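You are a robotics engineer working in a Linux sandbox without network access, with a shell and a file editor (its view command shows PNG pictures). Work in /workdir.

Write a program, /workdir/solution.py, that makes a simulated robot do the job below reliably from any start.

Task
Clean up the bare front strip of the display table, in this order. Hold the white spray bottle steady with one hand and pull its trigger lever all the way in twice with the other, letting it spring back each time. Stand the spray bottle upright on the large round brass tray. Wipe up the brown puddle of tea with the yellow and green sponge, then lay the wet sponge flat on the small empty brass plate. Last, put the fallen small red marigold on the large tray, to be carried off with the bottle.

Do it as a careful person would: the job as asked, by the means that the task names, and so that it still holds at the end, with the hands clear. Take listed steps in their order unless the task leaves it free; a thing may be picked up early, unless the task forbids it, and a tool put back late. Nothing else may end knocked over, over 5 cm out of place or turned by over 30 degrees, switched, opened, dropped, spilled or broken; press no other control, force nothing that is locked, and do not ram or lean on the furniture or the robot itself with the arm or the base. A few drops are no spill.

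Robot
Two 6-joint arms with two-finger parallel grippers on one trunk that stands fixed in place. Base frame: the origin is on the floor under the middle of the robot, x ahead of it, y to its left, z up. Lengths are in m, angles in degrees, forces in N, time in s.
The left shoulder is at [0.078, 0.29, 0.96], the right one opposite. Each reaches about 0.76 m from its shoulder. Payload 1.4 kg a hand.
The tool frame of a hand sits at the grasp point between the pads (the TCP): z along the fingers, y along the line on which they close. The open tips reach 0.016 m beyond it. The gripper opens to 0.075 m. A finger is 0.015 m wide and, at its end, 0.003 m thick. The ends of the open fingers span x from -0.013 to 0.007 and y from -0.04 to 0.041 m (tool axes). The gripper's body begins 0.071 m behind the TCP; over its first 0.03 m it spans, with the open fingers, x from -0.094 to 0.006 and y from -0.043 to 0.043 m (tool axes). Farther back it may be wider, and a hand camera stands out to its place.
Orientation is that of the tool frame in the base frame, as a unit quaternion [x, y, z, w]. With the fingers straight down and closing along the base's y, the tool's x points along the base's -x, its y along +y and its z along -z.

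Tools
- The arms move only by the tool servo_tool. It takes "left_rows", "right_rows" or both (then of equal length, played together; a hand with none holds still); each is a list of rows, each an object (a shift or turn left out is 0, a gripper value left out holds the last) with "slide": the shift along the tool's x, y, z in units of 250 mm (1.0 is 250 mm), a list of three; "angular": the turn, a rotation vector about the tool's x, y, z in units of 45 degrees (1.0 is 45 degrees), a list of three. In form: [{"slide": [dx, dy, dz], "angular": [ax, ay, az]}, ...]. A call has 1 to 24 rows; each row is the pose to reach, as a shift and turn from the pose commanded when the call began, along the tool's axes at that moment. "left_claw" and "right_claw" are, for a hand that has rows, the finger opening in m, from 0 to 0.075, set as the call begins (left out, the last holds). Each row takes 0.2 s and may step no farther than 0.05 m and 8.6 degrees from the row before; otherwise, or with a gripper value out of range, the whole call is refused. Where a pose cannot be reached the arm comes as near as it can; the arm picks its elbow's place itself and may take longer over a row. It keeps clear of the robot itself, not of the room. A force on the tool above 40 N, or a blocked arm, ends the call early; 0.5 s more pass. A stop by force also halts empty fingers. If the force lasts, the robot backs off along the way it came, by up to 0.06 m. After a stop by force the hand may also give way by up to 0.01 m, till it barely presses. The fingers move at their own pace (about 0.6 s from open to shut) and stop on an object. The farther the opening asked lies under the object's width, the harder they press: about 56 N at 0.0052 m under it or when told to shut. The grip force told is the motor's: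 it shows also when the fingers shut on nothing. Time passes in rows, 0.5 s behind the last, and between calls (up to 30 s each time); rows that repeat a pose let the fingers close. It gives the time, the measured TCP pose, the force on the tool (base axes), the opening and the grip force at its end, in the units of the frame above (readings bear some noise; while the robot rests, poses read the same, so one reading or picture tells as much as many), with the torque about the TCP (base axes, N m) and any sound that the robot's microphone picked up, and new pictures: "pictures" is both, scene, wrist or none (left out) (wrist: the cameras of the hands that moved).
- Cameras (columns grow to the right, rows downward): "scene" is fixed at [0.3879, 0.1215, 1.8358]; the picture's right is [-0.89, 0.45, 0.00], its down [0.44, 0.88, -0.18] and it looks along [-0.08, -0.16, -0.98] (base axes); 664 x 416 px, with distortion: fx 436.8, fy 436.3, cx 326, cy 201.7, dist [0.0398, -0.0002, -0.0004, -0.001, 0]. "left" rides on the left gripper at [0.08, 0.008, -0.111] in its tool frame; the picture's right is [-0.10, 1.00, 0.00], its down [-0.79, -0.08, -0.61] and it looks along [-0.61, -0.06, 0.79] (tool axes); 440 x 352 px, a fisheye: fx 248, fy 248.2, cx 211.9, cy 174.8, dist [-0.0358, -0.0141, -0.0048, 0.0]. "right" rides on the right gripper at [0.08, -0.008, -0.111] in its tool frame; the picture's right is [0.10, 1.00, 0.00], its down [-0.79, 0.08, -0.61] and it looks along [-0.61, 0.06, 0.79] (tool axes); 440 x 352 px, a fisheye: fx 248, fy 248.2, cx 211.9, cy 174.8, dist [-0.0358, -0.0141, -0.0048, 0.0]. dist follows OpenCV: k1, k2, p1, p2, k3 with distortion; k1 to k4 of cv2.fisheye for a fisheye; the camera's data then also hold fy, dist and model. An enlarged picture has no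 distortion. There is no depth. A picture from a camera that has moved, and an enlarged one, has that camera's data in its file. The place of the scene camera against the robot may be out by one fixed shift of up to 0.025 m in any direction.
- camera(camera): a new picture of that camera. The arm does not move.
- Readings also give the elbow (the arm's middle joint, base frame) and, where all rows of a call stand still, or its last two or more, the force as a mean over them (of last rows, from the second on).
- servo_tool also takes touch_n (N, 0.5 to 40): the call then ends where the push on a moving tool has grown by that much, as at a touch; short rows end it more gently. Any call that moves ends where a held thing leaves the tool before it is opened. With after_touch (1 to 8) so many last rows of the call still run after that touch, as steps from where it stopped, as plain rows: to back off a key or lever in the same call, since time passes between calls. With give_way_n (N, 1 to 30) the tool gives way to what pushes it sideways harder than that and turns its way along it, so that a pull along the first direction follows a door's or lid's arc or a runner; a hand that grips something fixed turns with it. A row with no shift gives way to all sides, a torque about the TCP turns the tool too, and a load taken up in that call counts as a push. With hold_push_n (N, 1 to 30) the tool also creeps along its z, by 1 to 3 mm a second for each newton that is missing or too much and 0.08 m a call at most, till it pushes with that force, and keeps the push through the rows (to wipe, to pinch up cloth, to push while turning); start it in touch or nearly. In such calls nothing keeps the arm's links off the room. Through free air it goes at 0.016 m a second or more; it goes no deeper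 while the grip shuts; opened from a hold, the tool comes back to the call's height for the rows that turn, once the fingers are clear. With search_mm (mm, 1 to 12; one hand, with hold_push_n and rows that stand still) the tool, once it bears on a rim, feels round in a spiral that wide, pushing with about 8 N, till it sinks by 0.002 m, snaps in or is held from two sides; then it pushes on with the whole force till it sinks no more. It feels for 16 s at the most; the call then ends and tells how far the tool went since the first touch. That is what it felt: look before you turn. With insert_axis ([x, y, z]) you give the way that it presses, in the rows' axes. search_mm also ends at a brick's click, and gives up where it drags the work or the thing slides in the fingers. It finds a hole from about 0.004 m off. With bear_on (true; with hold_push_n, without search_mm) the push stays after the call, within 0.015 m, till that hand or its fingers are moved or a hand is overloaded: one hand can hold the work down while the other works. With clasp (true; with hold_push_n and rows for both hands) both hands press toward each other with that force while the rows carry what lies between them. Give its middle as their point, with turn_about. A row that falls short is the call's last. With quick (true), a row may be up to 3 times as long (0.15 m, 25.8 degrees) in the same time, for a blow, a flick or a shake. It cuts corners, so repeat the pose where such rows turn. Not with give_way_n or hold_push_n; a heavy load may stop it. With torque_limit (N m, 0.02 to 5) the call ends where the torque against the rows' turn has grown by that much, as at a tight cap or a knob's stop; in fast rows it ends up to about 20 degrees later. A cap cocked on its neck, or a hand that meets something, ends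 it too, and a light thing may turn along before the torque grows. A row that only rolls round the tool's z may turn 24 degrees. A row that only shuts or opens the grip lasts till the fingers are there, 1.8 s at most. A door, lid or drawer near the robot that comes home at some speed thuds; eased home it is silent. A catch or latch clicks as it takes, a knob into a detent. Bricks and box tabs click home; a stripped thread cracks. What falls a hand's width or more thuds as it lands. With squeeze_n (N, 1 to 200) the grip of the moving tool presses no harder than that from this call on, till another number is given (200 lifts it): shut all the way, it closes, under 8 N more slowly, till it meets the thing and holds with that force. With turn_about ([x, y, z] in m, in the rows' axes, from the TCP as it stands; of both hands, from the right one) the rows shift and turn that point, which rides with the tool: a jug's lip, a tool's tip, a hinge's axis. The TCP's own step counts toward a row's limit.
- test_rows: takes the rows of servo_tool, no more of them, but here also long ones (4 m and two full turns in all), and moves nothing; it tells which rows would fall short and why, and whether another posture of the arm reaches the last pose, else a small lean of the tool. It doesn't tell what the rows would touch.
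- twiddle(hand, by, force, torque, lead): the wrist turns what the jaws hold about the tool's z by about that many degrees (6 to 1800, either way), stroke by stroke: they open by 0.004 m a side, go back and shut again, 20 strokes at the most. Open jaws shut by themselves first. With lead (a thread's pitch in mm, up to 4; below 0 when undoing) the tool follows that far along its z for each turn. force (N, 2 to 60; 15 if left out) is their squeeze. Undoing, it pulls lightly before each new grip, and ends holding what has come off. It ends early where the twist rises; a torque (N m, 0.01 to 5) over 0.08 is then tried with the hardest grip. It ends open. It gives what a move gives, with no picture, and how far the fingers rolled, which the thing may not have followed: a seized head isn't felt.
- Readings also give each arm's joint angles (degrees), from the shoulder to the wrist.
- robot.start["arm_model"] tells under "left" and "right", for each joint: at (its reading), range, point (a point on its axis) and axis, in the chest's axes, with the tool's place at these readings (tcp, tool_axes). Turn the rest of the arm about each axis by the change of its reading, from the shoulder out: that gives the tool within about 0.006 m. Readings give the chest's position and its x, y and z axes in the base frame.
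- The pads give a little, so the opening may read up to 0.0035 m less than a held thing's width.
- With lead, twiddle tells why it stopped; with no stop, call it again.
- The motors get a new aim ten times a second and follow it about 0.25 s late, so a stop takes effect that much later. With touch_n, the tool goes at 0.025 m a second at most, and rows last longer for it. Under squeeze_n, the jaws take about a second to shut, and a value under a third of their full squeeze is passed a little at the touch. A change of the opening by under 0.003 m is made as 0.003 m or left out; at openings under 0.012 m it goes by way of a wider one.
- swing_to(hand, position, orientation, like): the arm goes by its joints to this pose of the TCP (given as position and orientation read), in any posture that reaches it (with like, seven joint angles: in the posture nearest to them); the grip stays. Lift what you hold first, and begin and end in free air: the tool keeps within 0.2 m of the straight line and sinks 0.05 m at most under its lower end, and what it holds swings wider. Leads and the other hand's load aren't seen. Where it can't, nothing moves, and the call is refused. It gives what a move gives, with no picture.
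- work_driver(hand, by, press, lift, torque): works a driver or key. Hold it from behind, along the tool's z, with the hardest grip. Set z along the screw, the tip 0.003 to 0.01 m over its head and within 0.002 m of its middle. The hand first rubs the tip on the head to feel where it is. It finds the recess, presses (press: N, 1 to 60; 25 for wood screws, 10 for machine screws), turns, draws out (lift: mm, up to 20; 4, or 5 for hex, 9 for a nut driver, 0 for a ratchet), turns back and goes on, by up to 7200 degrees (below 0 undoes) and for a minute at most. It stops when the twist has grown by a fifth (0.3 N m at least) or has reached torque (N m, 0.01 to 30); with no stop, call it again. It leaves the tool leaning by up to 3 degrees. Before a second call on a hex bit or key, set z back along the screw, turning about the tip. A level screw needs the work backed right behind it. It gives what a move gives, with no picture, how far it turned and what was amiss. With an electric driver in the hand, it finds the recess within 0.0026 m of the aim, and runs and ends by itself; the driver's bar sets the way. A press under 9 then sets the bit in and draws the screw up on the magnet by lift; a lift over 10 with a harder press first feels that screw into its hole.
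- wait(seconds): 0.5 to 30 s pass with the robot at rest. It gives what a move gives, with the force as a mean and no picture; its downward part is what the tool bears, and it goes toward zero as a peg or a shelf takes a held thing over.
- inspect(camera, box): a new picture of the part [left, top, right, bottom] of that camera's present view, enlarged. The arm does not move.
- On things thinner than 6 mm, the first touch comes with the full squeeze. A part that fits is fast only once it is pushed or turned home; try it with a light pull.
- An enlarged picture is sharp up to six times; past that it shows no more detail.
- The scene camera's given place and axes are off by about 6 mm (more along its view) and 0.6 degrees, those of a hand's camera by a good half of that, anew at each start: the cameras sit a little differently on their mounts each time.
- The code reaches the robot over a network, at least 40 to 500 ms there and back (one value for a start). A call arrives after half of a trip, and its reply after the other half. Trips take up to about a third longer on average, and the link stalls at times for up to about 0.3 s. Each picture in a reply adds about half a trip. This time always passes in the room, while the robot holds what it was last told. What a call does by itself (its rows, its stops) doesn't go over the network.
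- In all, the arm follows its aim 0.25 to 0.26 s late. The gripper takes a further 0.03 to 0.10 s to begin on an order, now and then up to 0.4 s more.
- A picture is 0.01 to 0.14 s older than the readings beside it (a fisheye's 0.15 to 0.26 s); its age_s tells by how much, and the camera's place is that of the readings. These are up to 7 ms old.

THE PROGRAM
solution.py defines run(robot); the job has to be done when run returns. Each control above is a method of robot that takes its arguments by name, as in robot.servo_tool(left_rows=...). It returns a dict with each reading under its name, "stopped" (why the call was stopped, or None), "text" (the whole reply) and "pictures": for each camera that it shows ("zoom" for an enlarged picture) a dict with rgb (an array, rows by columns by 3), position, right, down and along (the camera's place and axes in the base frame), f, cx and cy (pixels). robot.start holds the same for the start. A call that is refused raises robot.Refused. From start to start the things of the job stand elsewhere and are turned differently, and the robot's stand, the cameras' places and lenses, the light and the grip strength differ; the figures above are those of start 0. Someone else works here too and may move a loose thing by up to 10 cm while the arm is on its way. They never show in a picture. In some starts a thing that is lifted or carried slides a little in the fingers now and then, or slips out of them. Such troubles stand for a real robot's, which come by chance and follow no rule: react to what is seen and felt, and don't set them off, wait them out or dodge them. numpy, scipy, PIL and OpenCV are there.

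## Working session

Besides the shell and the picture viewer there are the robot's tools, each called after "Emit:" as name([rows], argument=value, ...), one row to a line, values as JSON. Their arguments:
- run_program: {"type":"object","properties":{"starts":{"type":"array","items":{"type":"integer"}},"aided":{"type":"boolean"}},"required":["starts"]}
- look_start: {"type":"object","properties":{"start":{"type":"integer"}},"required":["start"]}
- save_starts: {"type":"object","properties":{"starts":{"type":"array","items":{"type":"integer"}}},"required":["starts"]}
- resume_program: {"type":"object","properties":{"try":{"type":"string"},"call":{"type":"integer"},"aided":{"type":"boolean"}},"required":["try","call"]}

Start 0 reads:
time_s: 0.0
left_position: [0.3023, 0.1417, 1.0167]
left_orientation: [-0.001, 1.0, -0.005, 0.001]
left_contact_force: [0.2, -0.1, 0.2]
left_moment: [-0.02, 0.01, 0.03]
left_finger_gap: 0.075
left_grip_force: 0.0
left_joint angles: [28.7, 12.3, 0.0, 82.5, 84.8, 89.5, 28.8]
left_elbow: [0.1271, 0.263, 1.2182]
right_position: [0.2544, -0.474, 1.0141]
right_orientation: [0.003, 1.0, -0.006, -0.002]
right_contact_force: [0.9, 0.6, -0.2]
right_moment: [0.01, -0.01, 0.01]
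right_finger_gap: 0.075
right_grip_force: 0.0
right_joint angles: [-35.8, 5.2, 0.0, 91.5, 83.1, 90.7, -35.4]
right_elbow: [0.096, -0.3261, 1.2232]
chest position: [0.0001, -0.0001, 0.9598]
chest axes: [[1.0, -0.0002, 0.0], [0.0002, 1.0, 0.0], [0.0, 0.0, 1.0]]
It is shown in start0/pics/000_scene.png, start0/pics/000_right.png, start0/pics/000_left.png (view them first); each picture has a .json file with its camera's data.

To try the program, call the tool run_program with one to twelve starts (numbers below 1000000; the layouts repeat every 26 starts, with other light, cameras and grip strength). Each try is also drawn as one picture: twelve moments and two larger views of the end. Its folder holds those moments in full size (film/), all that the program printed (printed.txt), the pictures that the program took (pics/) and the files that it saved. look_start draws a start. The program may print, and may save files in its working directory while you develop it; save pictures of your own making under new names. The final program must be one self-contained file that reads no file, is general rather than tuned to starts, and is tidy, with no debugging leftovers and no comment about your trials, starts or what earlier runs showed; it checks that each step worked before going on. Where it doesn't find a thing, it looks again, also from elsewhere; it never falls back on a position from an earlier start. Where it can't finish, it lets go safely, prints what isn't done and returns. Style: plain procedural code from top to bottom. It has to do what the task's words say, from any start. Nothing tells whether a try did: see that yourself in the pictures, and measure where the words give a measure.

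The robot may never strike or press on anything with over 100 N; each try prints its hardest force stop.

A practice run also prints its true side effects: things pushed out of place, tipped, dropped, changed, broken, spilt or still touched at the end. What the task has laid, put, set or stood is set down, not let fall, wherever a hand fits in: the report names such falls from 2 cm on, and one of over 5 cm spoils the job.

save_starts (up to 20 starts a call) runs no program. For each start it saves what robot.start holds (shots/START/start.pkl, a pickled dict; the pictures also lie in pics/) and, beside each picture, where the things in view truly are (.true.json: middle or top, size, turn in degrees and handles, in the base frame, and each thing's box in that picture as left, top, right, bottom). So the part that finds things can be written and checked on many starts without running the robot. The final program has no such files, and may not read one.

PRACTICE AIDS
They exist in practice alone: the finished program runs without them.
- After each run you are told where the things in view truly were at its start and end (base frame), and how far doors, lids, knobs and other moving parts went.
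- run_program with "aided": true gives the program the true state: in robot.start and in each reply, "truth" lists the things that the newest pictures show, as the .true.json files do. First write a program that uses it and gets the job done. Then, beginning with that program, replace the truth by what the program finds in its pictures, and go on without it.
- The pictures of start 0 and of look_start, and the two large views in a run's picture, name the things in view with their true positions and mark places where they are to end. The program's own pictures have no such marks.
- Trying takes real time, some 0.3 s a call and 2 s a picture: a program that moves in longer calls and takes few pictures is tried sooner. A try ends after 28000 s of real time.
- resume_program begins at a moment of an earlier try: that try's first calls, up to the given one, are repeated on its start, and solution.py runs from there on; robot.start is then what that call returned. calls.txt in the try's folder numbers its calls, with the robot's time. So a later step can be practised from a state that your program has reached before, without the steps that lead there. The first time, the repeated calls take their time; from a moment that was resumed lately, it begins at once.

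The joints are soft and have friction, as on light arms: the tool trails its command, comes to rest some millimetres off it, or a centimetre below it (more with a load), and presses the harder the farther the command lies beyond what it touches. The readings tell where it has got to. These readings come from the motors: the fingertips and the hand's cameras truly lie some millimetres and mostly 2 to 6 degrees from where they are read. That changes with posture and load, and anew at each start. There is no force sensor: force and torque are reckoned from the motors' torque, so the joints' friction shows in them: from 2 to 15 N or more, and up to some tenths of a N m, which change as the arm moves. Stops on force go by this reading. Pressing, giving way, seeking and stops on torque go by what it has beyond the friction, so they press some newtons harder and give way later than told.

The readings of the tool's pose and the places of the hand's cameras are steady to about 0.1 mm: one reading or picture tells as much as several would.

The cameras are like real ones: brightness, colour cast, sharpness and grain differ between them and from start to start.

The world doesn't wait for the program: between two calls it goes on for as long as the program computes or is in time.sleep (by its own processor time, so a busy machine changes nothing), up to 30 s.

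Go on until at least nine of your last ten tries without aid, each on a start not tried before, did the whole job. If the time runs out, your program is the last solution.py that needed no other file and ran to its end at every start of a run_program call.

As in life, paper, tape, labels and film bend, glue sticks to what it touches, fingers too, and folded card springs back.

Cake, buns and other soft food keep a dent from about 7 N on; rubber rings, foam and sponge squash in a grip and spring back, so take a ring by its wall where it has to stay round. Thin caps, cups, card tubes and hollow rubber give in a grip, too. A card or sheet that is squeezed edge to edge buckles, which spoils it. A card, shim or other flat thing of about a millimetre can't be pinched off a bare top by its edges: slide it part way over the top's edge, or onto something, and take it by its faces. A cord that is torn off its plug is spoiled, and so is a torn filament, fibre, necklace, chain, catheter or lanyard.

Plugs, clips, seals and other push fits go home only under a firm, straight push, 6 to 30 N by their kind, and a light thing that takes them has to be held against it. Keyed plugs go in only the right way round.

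```bash
cd /workdir; ls -laR . | head -50; for f in start0/pics/*.json; do echo $f; cat $f; echo; done; nproc; free -g; python3 -c "import cv2, scipy, numpy, sys; print(cv2.__version__, scipy.__version__, numpy.__version__, sys.version)"
```

```text
.:
total 16
drwxr-xr-x  4 agent agent 4096 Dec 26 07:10 .
drwxr-xr-x 22 root  root  4096 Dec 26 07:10 ..
drwxr-xr-x  2 agent agent 4096 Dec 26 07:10 pics
drwxr-xr-x  3 agent agent 4096 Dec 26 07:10 start0

./pics:
total 8
drwxr-xr-x 2 agent agent 4096 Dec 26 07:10 .
drwxr-xr-x 4 agent agent 4096 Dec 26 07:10 ..

./start0:
total 12
drwxr-xr-x 3 agent agent 4096 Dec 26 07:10 .
drwxr-xr-x 4 agent agent 4096 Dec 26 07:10 ..
drwxr-xr-x 2 agent agent 4096 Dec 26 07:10 pics

./start0/pics:
total 948
drwxr-xr-x 2 agent agent   4096 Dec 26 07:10 .
drwxr-xr-x 3 agent agent   4096 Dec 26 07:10 ..
-rw-r--r-- 1 agent agent    274 Jan  1  1970 000_left.json
-rw-r--r-- 1 agent agent 273556 Jan  1  1970 000_left.png
-rw-r--r-- 1 agent agent    275 Jan  1  1970 000_right.json
-rw-r--r-- 1 agent agent 252397 Jan  1  1970 000_right.png
-rw-r--r-- 1 agent agent    277 Jan  1  1970 000_scene.json
-rw-r--r-- 1 agent agent 417941 Jan  1  1970 000_scene.png
start0/pics/000_left.json
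{"position": [0.2214, 0.1501, 1.1279], "right": [0.0964, 0.9953, -0.0074], "down": [0.7863, -0.0716, 0.6136], "along": [0.6102, -0.065, -0.7895], "f": 248.0, "cx": 211.9, "cy": 174.8, "fy": 248.2, "dist": [-0.0358, -0.0141, -0.0048, 0.0], "model": "fisheye", "age_s": 0.183}
start0/pics/000_right.json
{"position": [0.1742, -0.4802, 1.1258], "right": [-0.0904, 0.9959, -0.0099], "down": [0.7896, 0.0778, 0.6087], "along": [0.6069, 0.0473, -0.7934], "f": 248.0, "cx": 211.9, "cy": 174.8, "fy": 248.2, "dist": [-0.0358, -0.0141, -0.0048, 0.0], "model": "fisheye", "age_s": 0.169}
start0/pics/000_scene.json
{"position": [0.3879, 0.1215, 1.8358], "right": [-0.8941, 0.4478, 0.0], "down": [0.4406, 0.8797, -0.1788], "along": [-0.0801, -0.1599, -0.9839], "f": 436.8, "cx": 326.0, "cy": 201.7, "fy": 436.3, "dist": [0.0398, -0.0002, -0.0004, -0.001, 0], "model": "radial", "age_s": 0.046}
2
               total        used        free      shared  buff/cache   available
Mem:               3           0           3           0           0           3
Swap:              0           0           0
4.12.0 1.16.1 2.3.5 3.13.15 (main, Aug  5 2026, 12:25:43) [GCC 15.3.0]
```

View /workdir/start0/pics/000_scene.png

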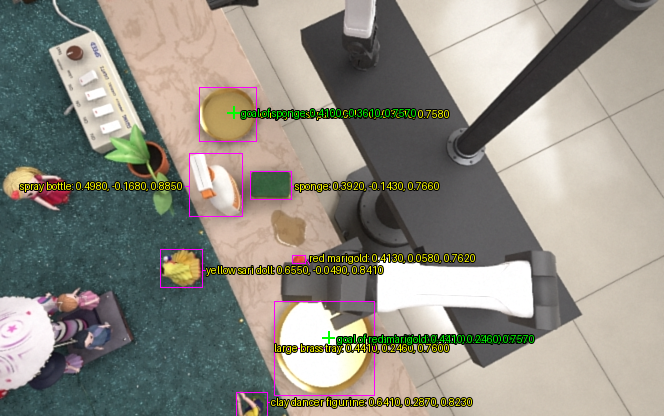

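View /workdir/start0/pics/000_right.png

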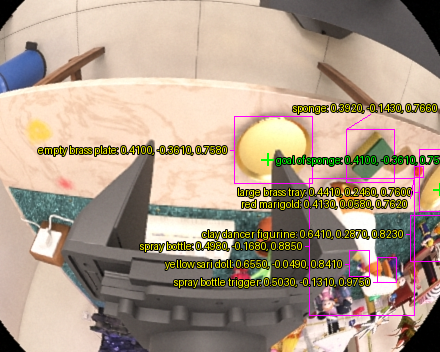

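View /workdir/start0/pics/000_left.png

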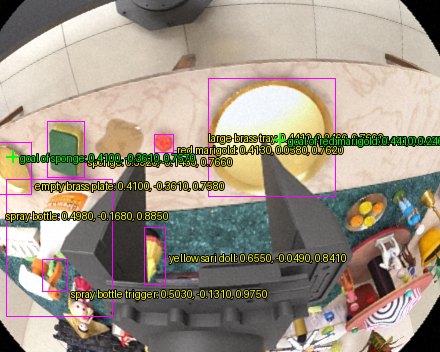

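Emit:
save_starts(starts=[0,1,2,3,4,5,6,7,8,9,10,11,12,13,14,15,16,17,18,19])

```text
shots/0: start.pkl, pics/000_scene.true.json, pics/000_right.true.json, pics/000_left.true.json
shots/1: start.pkl, pics/000_scene.true.json, pics/000_right.true.json, pics/000_left.true.json
shots/2: start.pkl, pics/000_scene.true.json, pics/000_right.true.json, pics/000_left.true.json
shots/3: start.pkl, pics/000_scene.true.json, pics/000_right.true.json, pics/000_left.true.json
shots/4: start.pkl, pics/000_scene.true.json, pics/000_right.true.json, pics/000_left.true.json
shots/5: start.pkl, pics/000_scene.true.json, pics/000_right.true.json, pics/000_left.true.json
shots/6: start.pkl, pics/000_scene.true.json, pics/000_right.true.json, pics/000_left.true.json
shots/7: start.pkl, pics/000_scene.true.json, pics/000_right.true.json, pics/000_left.true.json
shots/8: start.pkl, pics/000_scene.true.json, pics/000_right.true.json, pics/000_left.true.json
shots/9: start.pkl, pics/000_scene.true.json, pics/000_right.true.json, pics/000_left.true.json
shots/10: start.pkl, pics/000_scene.true.json, pics/000_right.true.json, pics/000_left.true.json
shots/11: start.pkl, pics/000_scene.true.json, pics/000_right.true.json, pics/000_left.true.json
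shots/12: start.pkl, pics/000_scene.true.json, pics/000_right.true.json, pics/000_left.true.json
shots/13: start.pkl, pics/000_scene.true.json, pics/000_right.true.json, pics/000_left.true.json
shots/14: start.pkl, pics/000_scene.true.json, pics/000_right.true.json, pics/000_left.true.json
shots/15: start.pkl, pics/000_scene.true.json, pics/000_right.true.json, pics/000_left.true.json
shots/16: start.pkl, pics/000_scene.true.json, pics/000_right.true.json, pics/000_left.true.json
shots/17: start.pkl, pics/000_scene.true.json, pics/000_right.true.json, pics/000_left.true.json
shots/18: start.pkl, pics/000_scene.true.json, pics/000_right.true.json, pics/000_left.true.json
shots/19: start.pkl, pics/000_scene.true.json, pics/000_right.true.json, pics/000_left.true.json
```

Emit:
look_start(start=1)

```text
time_s: 0.0
left_position: [0.3123, 0.2429, 1.0163]
left_orientation: [0.0, 1.0, 0.003, 0.003]
left_contact_force: [-0.1, -0.1, -0.3]
left_moment: [0.04, 0.0, -0.01]
left_finger_gap: 0.0749
left_grip_force: 0.1
left_joint angles: [11.1, 6.7, 0.0, 89.2, 83.9, 90.3, 11.1]
left_elbow: [0.1101, 0.2899, 1.222]
right_position: [0.2902, -0.4197, 1.0102]
right_orientation: [0.001, 1.0, -0.005, -0.003]
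right_contact_force: [0.7, 0.2, 0.1]
right_moment: [-0.01, 0.0, 0.0]
right_finger_gap: 0.0749
right_grip_force: 0.1
right_joint angles: [-23.2, 6.3, 0.0, 91.1, 82.6, 90.7, -23.1]
right_elbow: [0.105, -0.3191, 1.222]
chest position: [0.0002, 0.0, 0.96]
chest axes: [[1.0, -0.0002, 0.0], [0.0002, 1.0, 0.0], [0.0, 0.0, 1.0]]
pictures: runs/002_start1/pics/000_scene.png, runs/002_start1/pics/000_right.png, runs/002_start1/pics/000_left.png
```

Emit:
save_starts(starts=[20,21,22,23,24,25,26,27,28,29,30,31,32,33,34,35,36,37,38,39])

```text
shots/20: start.pkl, pics/000_scene.true.json, pics/000_right.true.json, pics/000_left.true.json
shots/21: start.pkl, pics/000_scene.true.json, pics/000_right.true.json, pics/000_left.true.json
shots/22: start.pkl, pics/000_scene.true.json, pics/000_right.true.json, pics/000_left.true.json
shots/23: start.pkl, pics/000_scene.true.json, pics/000_right.true.json, pics/000_left.true.json
shots/24: start.pkl, pics/000_scene.true.json, pics/000_right.true.json, pics/000_left.true.json
shots/25: start.pkl, pics/000_scene.true.json, pics/000_right.true.json, pics/000_left.true.json
shots/26: start.pkl, pics/000_scene.true.json, pics/000_right.true.json, pics/000_left.true.json
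shots/27: start.pkl, pics/000_scene.true.json, pics/000_right.true.json, pics/000_left.true.json
shots/28: start.pkl, pics/000_scene.true.json, pics/000_right.true.json, pics/000_left.true.json
shots/29: start.pkl, pics/000_scene.true.json, pics/000_right.true.json, pics/000_left.true.json
shots/30: start.pkl, pics/000_scene.true.json, pics/000_right.true.json, pics/000_left.true.json
shots/31: start.pkl, pics/000_scene.true.json, pics/000_right.true.json, pics/000_left.true.json
shots/32: start.pkl, pics/000_scene.true.json, pics/000_right.true.json, pics/000_left.true.json
shots/33: start.pkl, pics/000_scene.true.json, pics/000_right.true.json, pics/000_left.true.json
shots/34: start.pkl, pics/000_scene.true.json, pics/000_right.true.json, pics/000_left.true.json
shots/35: start.pkl, pics/000_scene.true.json, pics/000_right.true.json, pics/000_left.true.json
shots/36: start.pkl, pics/000_scene.true.json, pics/000_right.true.json, pics/000_left.true.json
shots/37: start.pkl, pics/000_scene.true.json, pics/000_right.true.json, pics/000_left.true.json
shots/38: start.pkl, pics/000_scene.true.json, pics/000_right.true.json, pics/000_left.true.json
shots/39: start.pkl, pics/000_scene.true.json, pics/000_right.true.json, pics/000_left.true.json
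```

```bash
cd /workdir; ls -R shots/0 runs; cat shots/0/pics/000_scene.true.json; echo; cat shots/0/pics/000_right.true.json; python3 -c "
import pickle
d=pickle.load(open('shots/0/start.pkl','rb'))
for k,v in d.items():
    if k=='pictures':
        for c,p in v.items(): print(c,{a:(b if a!='rgb' else b.shape) for a,b in p.items()})
    else: print(k,repr(v))
"
```

```text
runs:
002_start1

runs/002_start1:
pics

runs/002_start1/pics:
000_left.json
000_left.png
000_right.json
000_right.png
000_scene.json
000_scene.png

shots/0:
pics
start.pkl

shots/0/pics:
000_left.json
000_left.png
000_left.true.json
000_right.json
000_right.png
000_right.true.json
000_scene.json
000_scene.png
000_scene.true.json
{"time_s": 0.0, "things": [{"name": "spray bottle", "centre": [0.498, -0.168, 0.885], "size": [0.111, 0.058, 0.27], "yaw": -98.0, "tilt": 0, "foot_top_z": [0.75, 1.02], "box": [189, 153, 242, 216]}, {"name": "spray bottle trigger", "centre": [0.503, -0.131, 0.975], "handles": [[0.504, -0.124, 0.97]], "moves": "turns", "axis": [-0.99, 0.13, 0.0], "pivot": [0.503, -0.135, 0.998], "now": -0.0, "shut_open": [0.0, 20.0]}, {"name": "large brass tray", "centre": [0.441, 0.246, 0.76], "size": [0.23, 0.23, 0.02], "yaw": 166.0, "tilt": 0, "foot_top_z": [0.75, 0.77], "box": [274, 301, 374, 395]}, {"name": "sponge", "centre": [0.392, -0.143, 0.766], "corners": [[0.446, -0.137, 0.753], [0.366, -0.096, 0.753], [0.338, -0.149, 0.753], [0.418, -0.19, 0.779]], "top_z": 0.782, "box": [250, 171, 291, 199]}, {"name": "empty brass plate", "centre": [0.41, -0.361, 0.758], "size": [0.144, 0.144, 0.016], "yaw": -59.0, "tilt": 0, "foot_top_z": [0.75, 0.766], "box": [199, 87, 256, 141]}, {"name": "red marigold", "centre": [0.413, 0.058, 0.762], "size": [0.032, 0.032, 0.024], "yaw": -113.0, "tilt":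 0, "foot_top_z": [0.75, 0.774], "box": [292, 255, 305, 263]}, {"name": "clay dancer figurine", "centre": [0.641, 0.287, 0.823], "size": [0.045, 0.073, 0.135], "yaw": 2.0, "tilt": 0, "foot_top_z": [0.756, 0.891], "box": [236, 392, 267, 418]}, {"name": "yellow sari doll", "centre": [0.655, -0.049, 0.841], "size": [0.085, 0.075, 0.17], "yaw": 90.0, "tilt": 0, "foot_top_z": [0.756, 0.926], "box": [160, 249, 202, 287]}]}
{"time_s": 0.0, "things": [{"name": "spray bottle", "centre": [0.498, -0.168, 0.885], "size": [0.111, 0.058, 0.27], "yaw": -98.0, "tilt": 0, "foot_top_z": [0.75, 1.02], "box": [309, 178, 414, 315]}, {"name": "spray bottle trigger", "centre": [0.503, -0.131, 0.975], "handles": [[0.504, -0.124, 0.97]], "moves": "turns", "axis": [-0.99, 0.13, 0.0], "pivot": [0.503, -0.135, 0.998], "now": -0.0, "shut_open": [0.0, 20.0], "box": [377, 257, 396, 282]}, {"name": "large brass tray", "centre": [0.441, 0.246, 0.76], "size": [0.23, 0.23, 0.02], "yaw": 166.0, "tilt": 0, "foot_top_z": [0.75, 0.77], "box": [419, 149, 462, 211]}, {"name": "sponge", "centre": [0.392, -0.143, 0.766], "corners": [[0.446, -0.137, 0.753], [0.366, -0.096, 0.753], [0.338, -0.149, 0.753], [0.418, -0.19, 0.779]], "top_z": 0.782, "box": [346, 129, 394, 182]}, {"name": "empty brass plate", "centre": [0.41, -0.361, 0.758], "size": [0.144, 0.144, 0.016], "yaw": -59.0, "tilt": 0, "foot_top_z": [0.75, 0.766], "box": [234, 116, 312, 183]}, {"name": "red marigold", "centre": [0.413, 0.058, 0.762], "size": [0.032, 0.032, 0.024], "yaw": -113.0, "tilt": 0, "foot_top_z": [0.75, 0.774], "box": [414, 166, 423, 177]}, {"name": "clay dancer figurine", "centre": [0.641, 0.287, 0.823], "size": [0.045, 0.073, 0.135], "yaw": 2.0, "tilt": 0, "foot_top_z": [0.756, 0.891], "box": [410, 215, 440, 261]}, {"name": "yellow sari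 doll", "centre": [0.655, -0.049, 0.841], "size": [0.085, 0.075, 0.17], "yaw": 90.0, "tilt": 0, "foot_top_z": [0.756, 0.926], "box": [349, 250, 369, 276]}]}stopped None
text 'time_s: 0.0\nleft_position: [0.3023, 0.1417, 1.0167]\nleft_orientation: [-0.001, 1.0, -0.005, 0.001]\nleft_contact_force: [0.2, -0.1, 0.2]\nleft_moment: [-0.02, 0.01, 0.03]\nleft_finger_gap: 0.075\nleft_grip_force: 0.0\nleft_joint angles: [28.7, 12.3, 0.0, 82.5, 84.8, 89.5, 28.8]\nleft_elbow: [0.1271, 0.263, 1.2182]\nright_position: [0.2544, -0.474, 1.0141]\nright_orientation: [0.003, 1.0, -0.006, -0.002]\nright_contact_force: [0.9, 0.6, -0.2]\nright_moment: [0.01, -0.01, 0.01]\nright_finger_gap: 0.075\nright_grip_force: 0.0\nright_joint angles: [-35.8, 5.2, 0.0, 91.5, 83.1, 90.7, -35.4]\nright_elbow: [0.096, -0.3261, 1.2232]\nchest position: [0.0001, -0.0001, 0.9598]\nchest axes: [[1.0, -0.0002, 0.0], [0.0002, 1.0, 0.0], [0.0, 0.0, 1.0]]'
time_s 0.0
left_position [0.3023, 0.1417, 1.0167]
left_orientation [-0.001, 1.0, -0.005, 0.001]
left_contact_force [0.2, -0.1, 0.2]
left_moment [-0.02, 0.01, 0.03]
left_finger_gap 0.075
left_grip_force 0.0
left_joint angles [28.7, 12.3, 0.0, 82.5, 84.8, 89.5, 28.8]
left_elbow [0.1271, 0.263, 1.2182]
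right_position [0.2544, -0.474, 1.0141]
right_orientation [0.003, 1.0, -0.006, -0.002]
right_contact_force [0.9, 0.6, -0.2]
right_moment [0.01, -0.01, 0.01]
right_finger_gap 0.075
right_grip_force 0.0
right_joint angles [-35.8, 5.2, 0.0, 91.5, 83.1, 90.7, -35.4]
right_elbow [0.096, -0.3261, 1.2232]
chest position [0.0001, -0.0001, 0.9598]
chest axes [[1.0, -0.0002, 0.0], [0.0002, 1.0, 0.0], [0.0, 0.0, 1.0]]
scene {'position': array([0.3879, 0.1215, 1.8358]), 'right': array([-0.8941,  0.4478,  0.    ]), 'down': array([ 0.4406,  0.8797, -0.1788]), 'along': array([-0.0801, -0.1599, -0.9839]), 'f': 436.8, 'cx': 326.0, 'cy': 201.7, 'fy': 436.3, 'dist': array([ 0.0398, -0.0002, -0.0004, -0.001 ,  0.    ]), 'model': 'radial', 'age_s': 0.046, 'rgb': (416, 664, 3)}
right {'position': array([ 0.1742, -0.4802,  1.1258]), 'right': array([-0.0904,  0.9959, -0.0099]), 'down': array([0.7896, 0.0778, 0.6087]), 'along': array([ 0.6069,  0.0473, -0.7934]), 'f': 248.0, 'cx': 211.9, 'cy': 174.8, 'fy': 248.2, 'dist': array([-0.0358, -0.0141, -0.0048,  0.    ]), 'model': 'fisheye', 'age_s': 0.169, 'rgb': (352, 440, 3)}
left {'position': array([0.2214, 0.1501, 1.1279]), 'right': array([ 0.0964,  0.9953, -0.0074]), 'down': array([ 0.7863, -0.0716,  0.6136]), 'along': array([ 0.6102, -0.065 , -0.7895]), 'f': 248.0, 'cx': 211.9, 'cy': 174.8, 'fy': 248.2, 'dist': array([-0.0358, -0.0141, -0.0048,  0.    ]), 'model': 'fisheye', 'age_s': 0.183, 'rgb': (352, 440, 3)}
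arm_model {'left': {'at': [28.68, 12.35, 0.0, 82.46, 84.85, 89.54, 28.79], 'range': [[-148.0, 173.0], [-88.0, 118.0], [0.0, 0.0], [2.0, 175.0], [-88.0, 88.0], [2.0, 178.0], [-118.0, 118.0]], 'point': [[0.06, 0.3, -0.0409], [0.0775, 0.2904, 0.0], [0.0775, 0.2904, 0.0], [0.1271, 0.2633, 0.2579], [0.3457, 0.1437, 0.2972], [0.3807, 0.1246, 0.2234], [0.3461, 0.1432, 0.1879]], 'axis': [[0.0, 0.0, -1.0], [0.4799, 0.8773, 0.0], [0.0, 0.0, 0.0], [0.4799, 0.8773, 0.0], [0.4799, 0.8773, 0.0], [0.8773, -0.4799, 0.0061], [-0.0015, 0.0099, 1.0]], 'slides': [False, False, False, False, False, False, False], 'tcp': [0.3023, 0.1418, 0.0568], 'tool_axes': [[-1.0, -0.0019, -0.0015], [-0.0018, 1.0, -0.0099], [0.0015, -0.0099, -1.0]]}, 'right': {'at': [-35.79, 5.18, 0.0, 91.46, 83.07, 90.69, -35.44], 'range': [[-148.0, 173.0], [-88.0, 118.0], [0.0, 0.0], [2.0, 175.0], [-88.0, 88.0], [2.0, 178.0], [-118.0, 118.0]], 'point': [[0.06, -0.3, -0.0409], [0.0762, -0.3117, 0.0], [0.0762, -0.3117, 0.0], [0.0956, -0.3256, 0.2629], [0.2986, -0.472, 0.2942], [0.3309, -0.4954, 0.2204], [0.2988, -0.4727, 0.1849]], 'axis': [[0.0, 0.0, 1.0], [0.5849, 0.8111, 0.0], [0.0, 0.0, 0.0], [0.5849, 0.8111, 0.0], [0.5849, 0.8111, 0.0], [-0.8111, 0.5849, -0.0049], [-0.0031, -0.0127, -0.9999]], 'slides': [False, False, False, False, False, False, False], 'tcp': [0.2544, -0.4741, 0.054], 'tool_axes': [[-1.0, 0.0062, 0.003], [0.0062, 0.9999, -0.0127], [-0.0031, -0.0127, -0.9999]]}}
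```

```bash
cd /workdir; mkdir -p dev; cat > dev/tab.py <<'E'
import json,pickle
for s in range(40):
    T={}
    for c in ('scene','left','right'):
        for t in json.load(open(f'shots/{s}/pics/000_{c}.true.json'))['things']: T.setdefault(t['name'],t)
    d=pickle.load(open(f'shots/{s}/start.pkl','rb'))
    b=T['spray bottle'];
    g=lambda n:T[n]['centre'] if n in T else None
    print(s,'bot',b['centre'],b['size'],b['yaw'],'trig',T.get('spray bottle trigger',{}).get('handles'),'tray',g('large brass tray'),'spo',g('sponge'),'pl',g('empty brass plate'),'mar',g('red marigold'))
print()
for s in range(40):
    d=pickle.load(open(f'shots/{s}/start.pkl','rb'))
    p=d['pictures']['scene']
    names=set()
    for c in ('scene','left','right'):
        for t in json.load(open(f'shots/{s}/pics/000_{c}.true.json'))['things']: names.add(t['name'])
    print(s,d['left_position'],d['right_position'],p['position'],p['along'],p['right'],p['f'],d['pictures']['left']['f'],d['chest position'],len(names))
E
python3 dev/tab.py
python3 - <<'E'
from PIL import Image
for k in range(0,5):
    W=Image.new('RGB',(664*3,416*2))
    for i in range(6):
        s=k*6+i
        W.paste(Image.open(f'/workdir/shots/{s}/pics/000_scene.png'),((i%3)*664,(i//3)*416))
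    W.save(f'/workdir/dev/m{k}.png')
E
```

```text
0 bot [0.498, -0.168, 0.885] [0.111, 0.058, 0.27] -98.0 trig [[0.504, -0.124, 0.97]] tray [0.441, 0.246, 0.76] spo [0.392, -0.143, 0.766] pl [0.41, -0.361, 0.758] mar [0.413, 0.058, 0.762]
1 bot [0.516, -0.032, 0.885] [0.111, 0.058, 0.27] 122.0 trig [[0.54, -0.069, 0.97]] tray [0.445, 0.386, 0.76] spo [0.38, -0.042, 0.766] pl [0.477, -0.212, 0.758] mar [0.513, 0.09, 0.762]
2 bot [0.563, -0.089, 0.885] [0.111, 0.058, 0.27] -89.0 trig [[0.563, -0.046, 0.97]] tray [0.508, 0.255, 0.76] spo [0.462, -0.109, 0.766] pl [0.453, -0.306, 0.758] mar [0.546, 0.08, 0.762]
3 bot [0.518, -0.091, 0.885] [0.111, 0.058, 0.27] 104.0 trig [[0.528, -0.133, 0.97]] tray [0.416, 0.31, 0.76] spo [0.339, -0.102, 0.766] pl [0.415, -0.256, 0.758] mar [0.503, 0.066, 0.762]
4 bot [0.55, -0.138, 0.885] [0.111, 0.058, 0.27] -90.0 trig [[0.55, -0.094, 0.97]] tray [0.464, 0.232, 0.76] spo [0.425, -0.141, 0.766] pl [0.434, -0.304, 0.758] mar [0.579, 0.015, 0.762]
5 bot [0.525, -0.03, 0.885] [0.111, 0.058, 0.27] -78.0 trig [[0.516, 0.013, 0.97]] tray [0.464, 0.348, 0.76] spo [0.344, -0.047, 0.766] pl [0.472, -0.207, 0.758] mar [0.498, 0.08, 0.762]
6 bot [0.473, -0.026, 0.885] [0.111, 0.058, 0.27] 29.0 trig [[0.435, -0.048, 0.97]] tray [0.415, 0.302, 0.76] spo [0.355, -0.05, 0.766] pl [0.416, -0.277, 0.758] mar [0.466, 0.141, 0.762]
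7 bot [0.585, -0.014, 0.885] [0.111, 0.058, 0.27] -160.0 trig [[0.626, 0.001, 0.97]] tray [0.489, 0.353, 0.76] spo [0.402, -0.05, 0.766] pl [0.494, -0.235, 0.758] mar [0.591, 0.116, 0.762]
8 bot [0.491, -0.059, 0.885] [0.111, 0.058, 0.27] -162.0 trig [[0.533, -0.046, 0.97]] tray [0.472, 0.261, 0.76] spo [0.344, -0.056, 0.766] pl [0.368, -0.281, 0.758] mar [0.552, 0.07, 0.762]
9 bot [0.625, -0.103, 0.885] [0.111, 0.058, 0.27] 27.0 trig [[0.586, -0.123, 0.97]] tray [0.507, 0.299, 0.76] spo [0.47, -0.1, 0.766] pl [0.584, -0.272, 0.758] mar [0.628, 0.009, 0.762]
10 bot [0.544, -0.089, 0.885] [0.111, 0.058, 0.27] -102.0 trig None tray [0.441, 0.253, 0.76] spo [0.409, -0.141, 0.766] pl [0.376, -0.321, 0.758] mar [0.507, 0.014, 0.762]
11 bot [0.583, -0.057, 0.885] [0.111, 0.058, 0.27] -178.0 trig [[0.627, -0.055, 0.97]] tray [0.494, 0.349, 0.76] spo [0.455, -0.109, 0.766] pl [0.478, -0.334, 0.758] mar [0.537, 0.125, 0.762]
12 bot [0.481, -0.093, 0.885] [0.111, 0.058, 0.27] -176.0 trig [[0.525, -0.09, 0.97]] tray [0.433, 0.261, 0.76] spo [0.353, -0.135, 0.766] pl [0.447, -0.311, 0.758] mar [0.499, 0.018, 0.762]
13 bot [0.491, -0.118, 0.885] [0.111, 0.058, 0.27] 100.0 trig [[0.499, -0.16, 0.97]] tray [0.44, 0.307, 0.76] spo [0.343, -0.12, 0.766] pl [0.384, -0.275, 0.758] mar [0.547, -0.017, 0.762]
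14 bot [0.527, -0.079, 0.885] [0.111, 0.058, 0.27] 78.0 trig [[0.518, -0.121, 0.97]] tray [0.433, 0.204, 0.76] spo [0.405, -0.093, 0.766] pl [0.441, -0.314, 0.758] mar [0.485, 0.038, 0.762]
15 bot [0.481, -0.067, 0.885] [0.111, 0.058, 0.27] 163.0 trig [[0.523, -0.08, 0.97]] tray [0.404, 0.353, 0.76] spo [0.355, -0.055, 0.766] pl [0.469, -0.267, 0.758] mar [0.538, 0.06, 0.762]
16 bot [0.556, -0.072, 0.885] [0.111, 0.058, 0.27] -64.0 trig [[0.537, -0.033, 0.97]] tray [0.484, 0.291, 0.76] spo [0.438, -0.114, 0.766] pl [0.453, -0.252, 0.758] mar [0.574, 0.05, 0.762]
17 bot [0.529, -0.022, 0.885] [0.111, 0.058, 0.27] -4.0 trig [[0.485, -0.018, 0.97]] tray [0.393, 0.281, 0.76] spo [0.349, -0.099, 0.766] pl [0.441, -0.254, 0.758] mar [0.479, 0.06, 0.762]
18 bot [0.576, -0.085, 0.885] [0.111, 0.058, 0.27] -22.0 trig [[0.535, -0.069, 0.97]] tray [0.49, 0.208, 0.76] spo [0.405, -0.168, 0.766] pl [0.499, -0.36, 0.758] mar [0.609, 0.0, 0.762]
19 bot [0.53, -0.043, 0.885] [0.111, 0.058, 0.27] -96.0 trig [[0.535, 0.001, 0.97]] tray [0.444, 0.339, 0.76] spo [0.337, -0.084, 0.766] pl [0.424, -0.258, 0.758] mar [0.491, 0.076, 0.762]
20 bot [0.551, -0.076, 0.885] [0.111, 0.058, 0.27] 69.0 trig [[0.535, -0.117, 0.97]] tray [0.487, 0.266, 0.76] spo [0.402, -0.11, 0.766] pl [0.501, -0.312, 0.758] mar [0.539, 0.062, 0.762]
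21 bot [0.601, -0.006, 0.885] [0.111, 0.058, 0.27] 102.0 trig [[0.609, -0.048, 0.97]] tray [0.462, 0.255, 0.76] spo [0.41, -0.266, 0.766] pl [0.569, -0.297, 0.758] mar [0.561, 0.101, 0.762]
22 bot [0.526, -0.011, 0.885] [0.111, 0.058, 0.27] 120.0 trig [[0.548, -0.049, 0.97]] tray [0.456, 0.369, 0.76] spo [0.377, -0.024, 0.766] pl [0.506, -0.198, 0.758] mar [0.524, 0.098, 0.762]
23 bot [0.5, -0.037, 0.885] [0.111, 0.058, 0.27] -90.0 trig [[0.5, 0.006, 0.97]] tray [0.432, 0.326, 0.76] spo [0.385, -0.043, 0.766] pl [0.416, -0.26, 0.758] mar [0.563, 0.04, 0.762]
24 bot [0.596, -0.125, 0.885] [0.111, 0.058, 0.27] 16.0 trig [[0.554, -0.137, 0.97]] tray [0.494, 0.254, 0.76] spo [0.44, -0.096, 0.766] pl [0.475, -0.286, 0.758] mar [0.65, 0.013, 0.762]
25 bot [0.578, -0.109, 0.885] [0.111, 0.058, 0.27] -160.0 trig [[0.619, -0.094, 0.97]] tray [0.475, 0.253, 0.76] spo [0.406, -0.076, 0.766] pl [0.553, -0.313, 0.758] mar [0.563, 0.007, 0.762]
26 bot [0.498, -0.168, 0.885] [0.111, 0.058, 0.27] -98.0 trig [[0.504, -0.124, 0.97]] tray [0.441, 0.246, 0.76] spo [0.392, -0.143, 0.766] pl [0.41, -0.361, 0.758] mar [0.413, 0.058, 0.762]
27 bot [0.516, -0.032, 0.885] [0.111, 0.058, 0.27] 122.0 trig [[0.54, -0.069, 0.97]] tray [0.445, 0.386, 0.76] spo [0.38, -0.042, 0.766] pl [0.477, -0.212, 0.758] mar [0.513, 0.09, 0.762]
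28 bot [0.563, -0.09, 0.885] [0.111, 0.058, 0.27] -89.0 trig [[0.563, -0.046, 0.97]] tray [0.508, 0.255, 0.76] spo [0.462, -0.109, 0.766] pl [0.453, -0.306, 0.758] mar [0.546, 0.08, 0.762]
29 bot [0.518, -0.09, 0.885] [0.111, 0.058, 0.27] 104.0 trig [[0.528, -0.133, 0.97]] tray [0.416, 0.31, 0.76] spo [0.339, -0.102, 0.766] pl [0.415, -0.256, 0.758] mar [0.503, 0.066, 0.762]
30 bot [0.55, -0.138, 0.885] [0.111, 0.058, 0.27] -90.0 trig [[0.55, -0.094, 0.97]] tray [0.464, 0.232, 0.76] spo [0.425, -0.141, 0.766] pl [0.434, -0.304, 0.758] mar [0.579, 0.015, 0.762]
31 bot [0.525, -0.03, 0.885] [0.111, 0.058, 0.27] -78.0 trig [[0.516, 0.013, 0.97]] tray [0.464, 0.348, 0.76] spo [0.344, -0.047, 0.766] pl [0.472, -0.207, 0.758] mar [0.498, 0.08, 0.762]
32 bot [0.473, -0.026, 0.885] [0.111, 0.058, 0.27] 29.0 trig [[0.435, -0.048, 0.97]] tray [0.415, 0.302, 0.76] spo [0.355, -0.05, 0.766] pl [0.416, -0.277, 0.758] mar [0.466, 0.141, 0.762]
33 bot [0.585, -0.014, 0.885] [0.111, 0.058, 0.27] -160.0 trig [[0.626, 0.001, 0.97]] tray [0.489, 0.353, 0.76] spo [0.402, -0.05, 0.766] pl [0.494, -0.235, 0.758] mar [0.591, 0.116, 0.762]
34 bot [0.491, -0.059, 0.885] [0.111, 0.058, 0.27] -162.0 trig [[0.533, -0.046, 0.97]] tray [0.472, 0.261, 0.76] spo [0.344, -0.056, 0.766] pl [0.368, -0.281, 0.758] mar [0.552, 0.07, 0.762]
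35 bot [0.625, -0.103, 0.885] [0.111, 0.058, 0.27] 27.0 trig [[0.586, -0.123, 0.97]] tray [0.507, 0.299, 0.76] spo [0.47, -0.1, 0.766] pl [0.584, -0.272, 0.758] mar [0.628, 0.009, 0.762]
36 bot [0.544, -0.089, 0.885] [0.111, 0.058, 0.27] -102.0 trig [[0.553, -0.046, 0.97]] tray [0.441, 0.253, 0.76] spo [0.409, -0.141, 0.766] pl [0.376, -0.321, 0.758] mar [0.507, 0.014, 0.762]
37 bot [0.583, -0.057, 0.885] [0.111, 0.058, 0.27] -178.0 trig [[0.627, -0.055, 0.97]] tray [0.494, 0.349, 0.76] spo [0.455, -0.109, 0.766] pl [0.478, -0.334, 0.758] mar [0.537, 0.125, 0.762]
38 bot [0.481, -0.093, 0.885] [0.111, 0.058, 0.27] -176.0 trig None tray [0.433, 0.261, 0.76] spo [0.353, -0.135, 0.766] pl [0.447, -0.311, 0.758] mar [0.499, 0.018, 0.762]
39 bot [0.491, -0.118, 0.885] [0.111, 0.058, 0.27] 100.0 trig [[0.499, -0.16, 0.97]] tray [0.44, 0.307, 0.76] spo [0.343, -0.12, 0.766] pl [0.384, -0.275, 0.758] mar [0.547, -0.017, 0.762]

0 [0.3023, 0.1417, 1.0167] [0.2544, -0.474, 1.0141] [0.3879 0.1215 1.8358] [-0.0801 -0.1599 -0.9839] [-0.8941  0.4478  0.    ] 436.8 248.0 [0.0001, -0.0001, 0.9598] 8
1 [0.3123, 0.2429, 1.0163] [0.2902, -0.4197, 1.0102] [0.4617 0.2731 2.2077] [-0.0962 -0.1846 -0.9781] [-0.8868  0.4621  0.    ] 521.4 248.0 [0.0002, 0.0, 0.96] 12
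2 [0.2951, 0.1532, 1.0163] [0.2683, -0.4533, 1.0143] [ 0.2004 -0.4072  2.1082] [ 0.1699  0.3184 -0.9326] [ 0.8822 -0.4709  0.    ] 565.7 248.0 [-0.0, 0.0002, 0.9599] 6
3 [0.2922, 0.1607, 1.0161] [0.276, -0.4448, 1.0137] [0.1628 0.1346 1.8544] [ 0.156  -0.1388 -0.978 ] [-0.6648 -0.747   0.    ] 463.3 248.0 [-0.0001, 0.0, 0.9602] 8
4 [0.2624, 0.0714, 1.0168] [0.2548, -0.4684, 1.0141] [ 0.2789 -0.1139  1.8384] [ 0.1081  0.0737 -0.9914] [ 0.5633 -0.8262  0.    ] 485.7 248.0 [-0.0001, -0.0001, 0.9599] 6
5 [0.2916, 0.159, 1.0159] [0.2881, -0.4252, 1.0145] [0.2553 0.1235 1.8511] [ 0.0896 -0.0813 -0.9927] [-0.6721 -0.7404  0.    ] 496.5 248.0 [-0.0001, 0.0, 0.96] 11
6 [0.2933, 0.1615, 1.0163] [0.2853, -0.4295, 1.0131] [0.6419 0.0772 1.7751] [-0.3317 -0.097  -0.9384] [-0.2808  0.9598  0.    ] 565.7 248.0 [0.0001, -0.0001, 0.96] 14
7 [0.3221, 0.2291, 1.0163] [0.2861, -0.427, 1.0132] [0.3152 0.1969 2.1963] [ 0.0534 -0.1271 -0.9905] [-0.922  -0.3871  0.    ] 540.0 248.0 [-0.0, -0.0001, 0.9602] 6
8 [0.2846, 0.1734, 1.0158] [0.276, -0.4446, 1.0134] [0.2896 0.235  1.7865] [ 0.0412 -0.2385 -0.9703] [-0.9854 -0.1701  0.    ] 428.2 248.0 [-0.0001, 0.0, 0.96] 7
9 [0.2966, 0.1546, 1.016] [0.2675, -0.453, 1.0145] [0.1661 0.2099 2.1722] [ 0.1655 -0.1791 -0.9698] [-0.7346 -0.6785  0.    ] 565.7 248.0 [0.0, -0.0001, 0.96] 6
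10 [0.2576, 0.0896, 1.0163] [0.2978, -0.1585, 1.0194] [0.473  0.0716 1.8273] [-0.1206 -0.0522 -0.9913] [-0.3974  0.9177  0.    ] 565.7 248.0 [-0.0001, 0.0002, 0.9601] 6
11 [0.3168, 0.1308, 1.0112] [0.2763, -0.4414, 1.0131] [0.5302 0.3344 1.8239] [-0.1645 -0.2976 -0.9404] [-0.8752  0.4837  0.    ] 410.9 248.0 [0.0001, 0.0002, 0.96] 7
12 [0.2966, 0.1494, 1.0159] [0.2626, -0.4602, 1.0136] [0.5221 0.0211 1.8481] [-0.1705 -0.0559 -0.9838] [-0.3116  0.9502  0.    ] 565.7 248.0 [-0.0001, -0.0, 0.9599] 7
13 [0.3011, 0.1456, 1.0161] [0.2668, -0.4539, 1.0124] [0.3601 0.1568 1.8643] [-0.0387 -0.1784 -0.9832] [-0.9772  0.2122  0.    ] 360.8 248.0 [-0.0001, 0.0001, 0.9601] 7
14 [0.2589, 0.0895, 1.016] [0.261, -0.4625, 1.0145] [0.3541 0.1368 1.788 ] [ 0.0027 -0.1871 -0.9823] [-0.9999 -0.0145  0.    ] 443.0 248.0 [0.0, -0.0, 0.9602] 6
15 [0.2945, 0.1586, 1.0158] [0.2839, -0.4313, 1.0133] [0.5254 0.3237 1.8213] [-0.2193 -0.2725 -0.9368] [-0.779  0.627  0.   ] 495.2 248.0 [0.0, -0.0, 0.96] 10
16 [0.2502, 0.105, 1.0163] [0.2726, -0.4484, 1.0138] [0.2508 0.0595 2.1916] [ 0.1234 -0.0322 -0.9918] [-0.2522 -0.9677  0.    ] 565.7 248.0 [-0.0001, 0.0, 0.9602] 6
17 [0.2522, 0.1072, 1.0153] [0.2581, -0.0893, 1.0163] [0.4375 0.2851 1.7862] [-0.1268 -0.2397 -0.9625] [-0.8839  0.4677  0.    ] 541.6 248.0 [0.0001, -0.0002, 0.96] 6
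18 [0.2549, 0.0952, 1.0163] [0.2994, -0.155, 1.0194] [0.5154 0.0107 1.8427] [-0.145  -0.0703 -0.9869] [-0.4363  0.8998  0.    ] 565.7 248.0 [0.0001, -0.0001, 0.96] 6
19 [0.2906, 0.1649, 1.0161] [0.256, -0.0972, 1.0157] [0.3199 0.1292 1.8532] [ 0.0447 -0.0654 -0.9969] [-0.8255 -0.5644  0.    ] 436.5 248.0 [-0.0, -0.0001, 0.9601] 6
20 [0.2933, 0.1578, 1.0161] [0.3012, -0.1383, 1.0156] [0.3161 0.1314 1.8472] [ 0.1185 -0.0838 -0.9894] [-0.5775 -0.8164  0.    ] 486.0 248.0 [-0.0, -0.0001, 0.9599] 6
21 [0.2962, 0.1536, 1.016] [0.3002, -0.1529, 1.0191] [ 0.4393 -0.2713  1.8175] [-0.017   0.27   -0.9627] [0.998  0.0626 0.    ] 410.3 248.0 [0.0, 0.0003, 0.9599] 6
22 [0.3244, 0.2277, 1.0157] [0.2924, -0.4184, 1.0149] [-0.006   0.1386  2.1554] [ 0.3007 -0.1051 -0.9479] [-0.33  -0.944  0.   ] 565.7 248.0 [-0.0, -0.0001, 0.9601] 11
23 [0.3002, 0.1476, 1.0161] [0.2823, -0.4345, 1.0138] [0.2487 0.0858 1.8731] [ 0.0763 -0.09   -0.993 ] [-0.763  -0.6464  0.    ] 427.2 248.0 [0.0001, -0.0001, 0.96] 9
24 [0.2548, 0.095, 1.0159] [0.2633, -0.4592, 1.0129] [0.4064 0.28   1.7725] [ 0.0203 -0.2862 -0.9579] [-0.9975 -0.0708  0.    ] 422.0 248.0 [-0.0, -0.0, 0.96] 6
25 [0.2906, 0.1633, 1.0159] [0.2631, -0.4598, 1.0136] [0.3421 0.2231 1.8254] [ 0.0646 -0.2246 -0.9723] [-0.961  -0.2766  0.    ] 394.2 248.0 [0.0, 0.0, 0.9602] 6
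26 [0.2534, 0.1015, 1.0165] [0.2522, -0.4709, 1.0132] [0.3626 0.3482 2.1395] [-0.0107 -0.2735 -0.9618] [-0.9992  0.0392  0.    ] 539.8 248.0 [0.0, 0.0, 0.9599] 6
27 [0.3018, 0.2535, 1.0162] [0.289, -0.4188, 1.0101] [ 0.3563 -0.315   1.8047] [ 0.0182  0.4058 -0.9138] [ 0.999  -0.0448  0.    ] 394.6 248.0 [0.0001, -0.0001, 0.9599] 11
28 [0.3043, 0.1371, 1.0161] [0.2684, -0.453, 1.0144] [ 0.3161 -0.3037  1.7876] [ 0.1018  0.3315 -0.9379] [ 0.9559 -0.2937  0.    ] 407.8 248.0 [0.0001, 0.0, 0.9597] 7
29 [0.2984, 0.148, 1.0164] [0.276, -0.4442, 1.0143] [0.0747 0.1262 2.1963] [ 0.1837 -0.1127 -0.9765] [-0.5228 -0.8525  0.    ] 565.7 248.0 [0.0001, -0.0, 0.9599] 7
30 [0.3021, 0.1396, 1.0161] [0.2921, -0.1595, 1.0154] [0.401  0.0632 1.8228] [-0.0061 -0.0794 -0.9968] [-0.9971  0.0761  0.    ] 446.4 248.0 [0.0002, -0.0001, 0.96] 6
31 [0.2874, 0.1725, 1.0157] [0.2858, -0.4236, 1.0146] [0.3521 0.1501 1.8548] [ 0.     -0.0672 -0.9977] [-1.e+00 -5.e-04  0.e+00] 449.5 248.0 [0.0002, 0.0001, 0.9601] 11
32 [0.3214, 0.2313, 1.0158] [0.2857, -0.4295, 1.013] [0.4675 0.1513 2.1717] [-0.1002 -0.1421 -0.9848] [-0.8172  0.5763  0.    ] 565.7 248.0 [-0.0, 0.0, 0.96] 14
33 [0.2873, 0.1725, 1.0154] [0.2616, -0.0813, 1.0169] [0.5357 0.3722 1.7777] [-0.14   -0.2866 -0.9478] [-0.8985  0.439   0.    ] 478.6 248.0 [-0.0001, -0.0001, 0.9598] 6
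34 [0.2765, 0.183, 1.0155] [0.3052, -0.1325, 1.0158] [0.5615 0.2128 1.7582] [-0.2821 -0.2314 -0.9311] [-0.6342  0.7731  0.    ] 464.1 248.0 [0.0001, 0.0001, 0.96] 8
35 [0.2572, 0.0946, 1.0156] [0.2682, -0.4535, 1.0146] [0.2487 0.2567 1.8126] [ 0.2052 -0.2234 -0.9529] [-0.7365 -0.6764  0.    ] 427.9 248.0 [-0.0001, 0.0001, 0.96] 6
36 [0.2523, 0.1042, 1.0161] [0.2605, -0.4624, 1.0133] [0.3737 0.3239 1.7636] [-0.0181 -0.3339 -0.9424] [-0.9985  0.0541  0.    ] 401.8 248.0 [-0.0, 0.0, 0.9598] 6
37 [0.2856, 0.177, 1.0161] [0.2766, -0.4416, 1.0133] [0.4559 0.0967 1.882 ] [-0.0953 -0.0848 -0.9918] [-0.6648  0.747   0.    ] 416.2 248.0 [-0.0001, -0.0001, 0.96] 6
38 [0.2519, 0.0977, 1.0161] [0.3038, -0.1367, 1.0167] [0.3567 0.1385 1.8573] [-0.0202 -0.1254 -0.9919] [-0.9873  0.1587  0.    ] 441.6 248.0 [0.0001, 0.0, 0.96] 7
39 [0.2934, 0.1624, 1.0158] [0.2674, -0.4546, 1.0126] [0.1928 0.1744 1.8449] [ 0.1322 -0.1429 -0.9809] [-0.7342 -0.6789  0.    ] 486.4 248.0 [-0.0, -0.0001, 0.9601] 7
```

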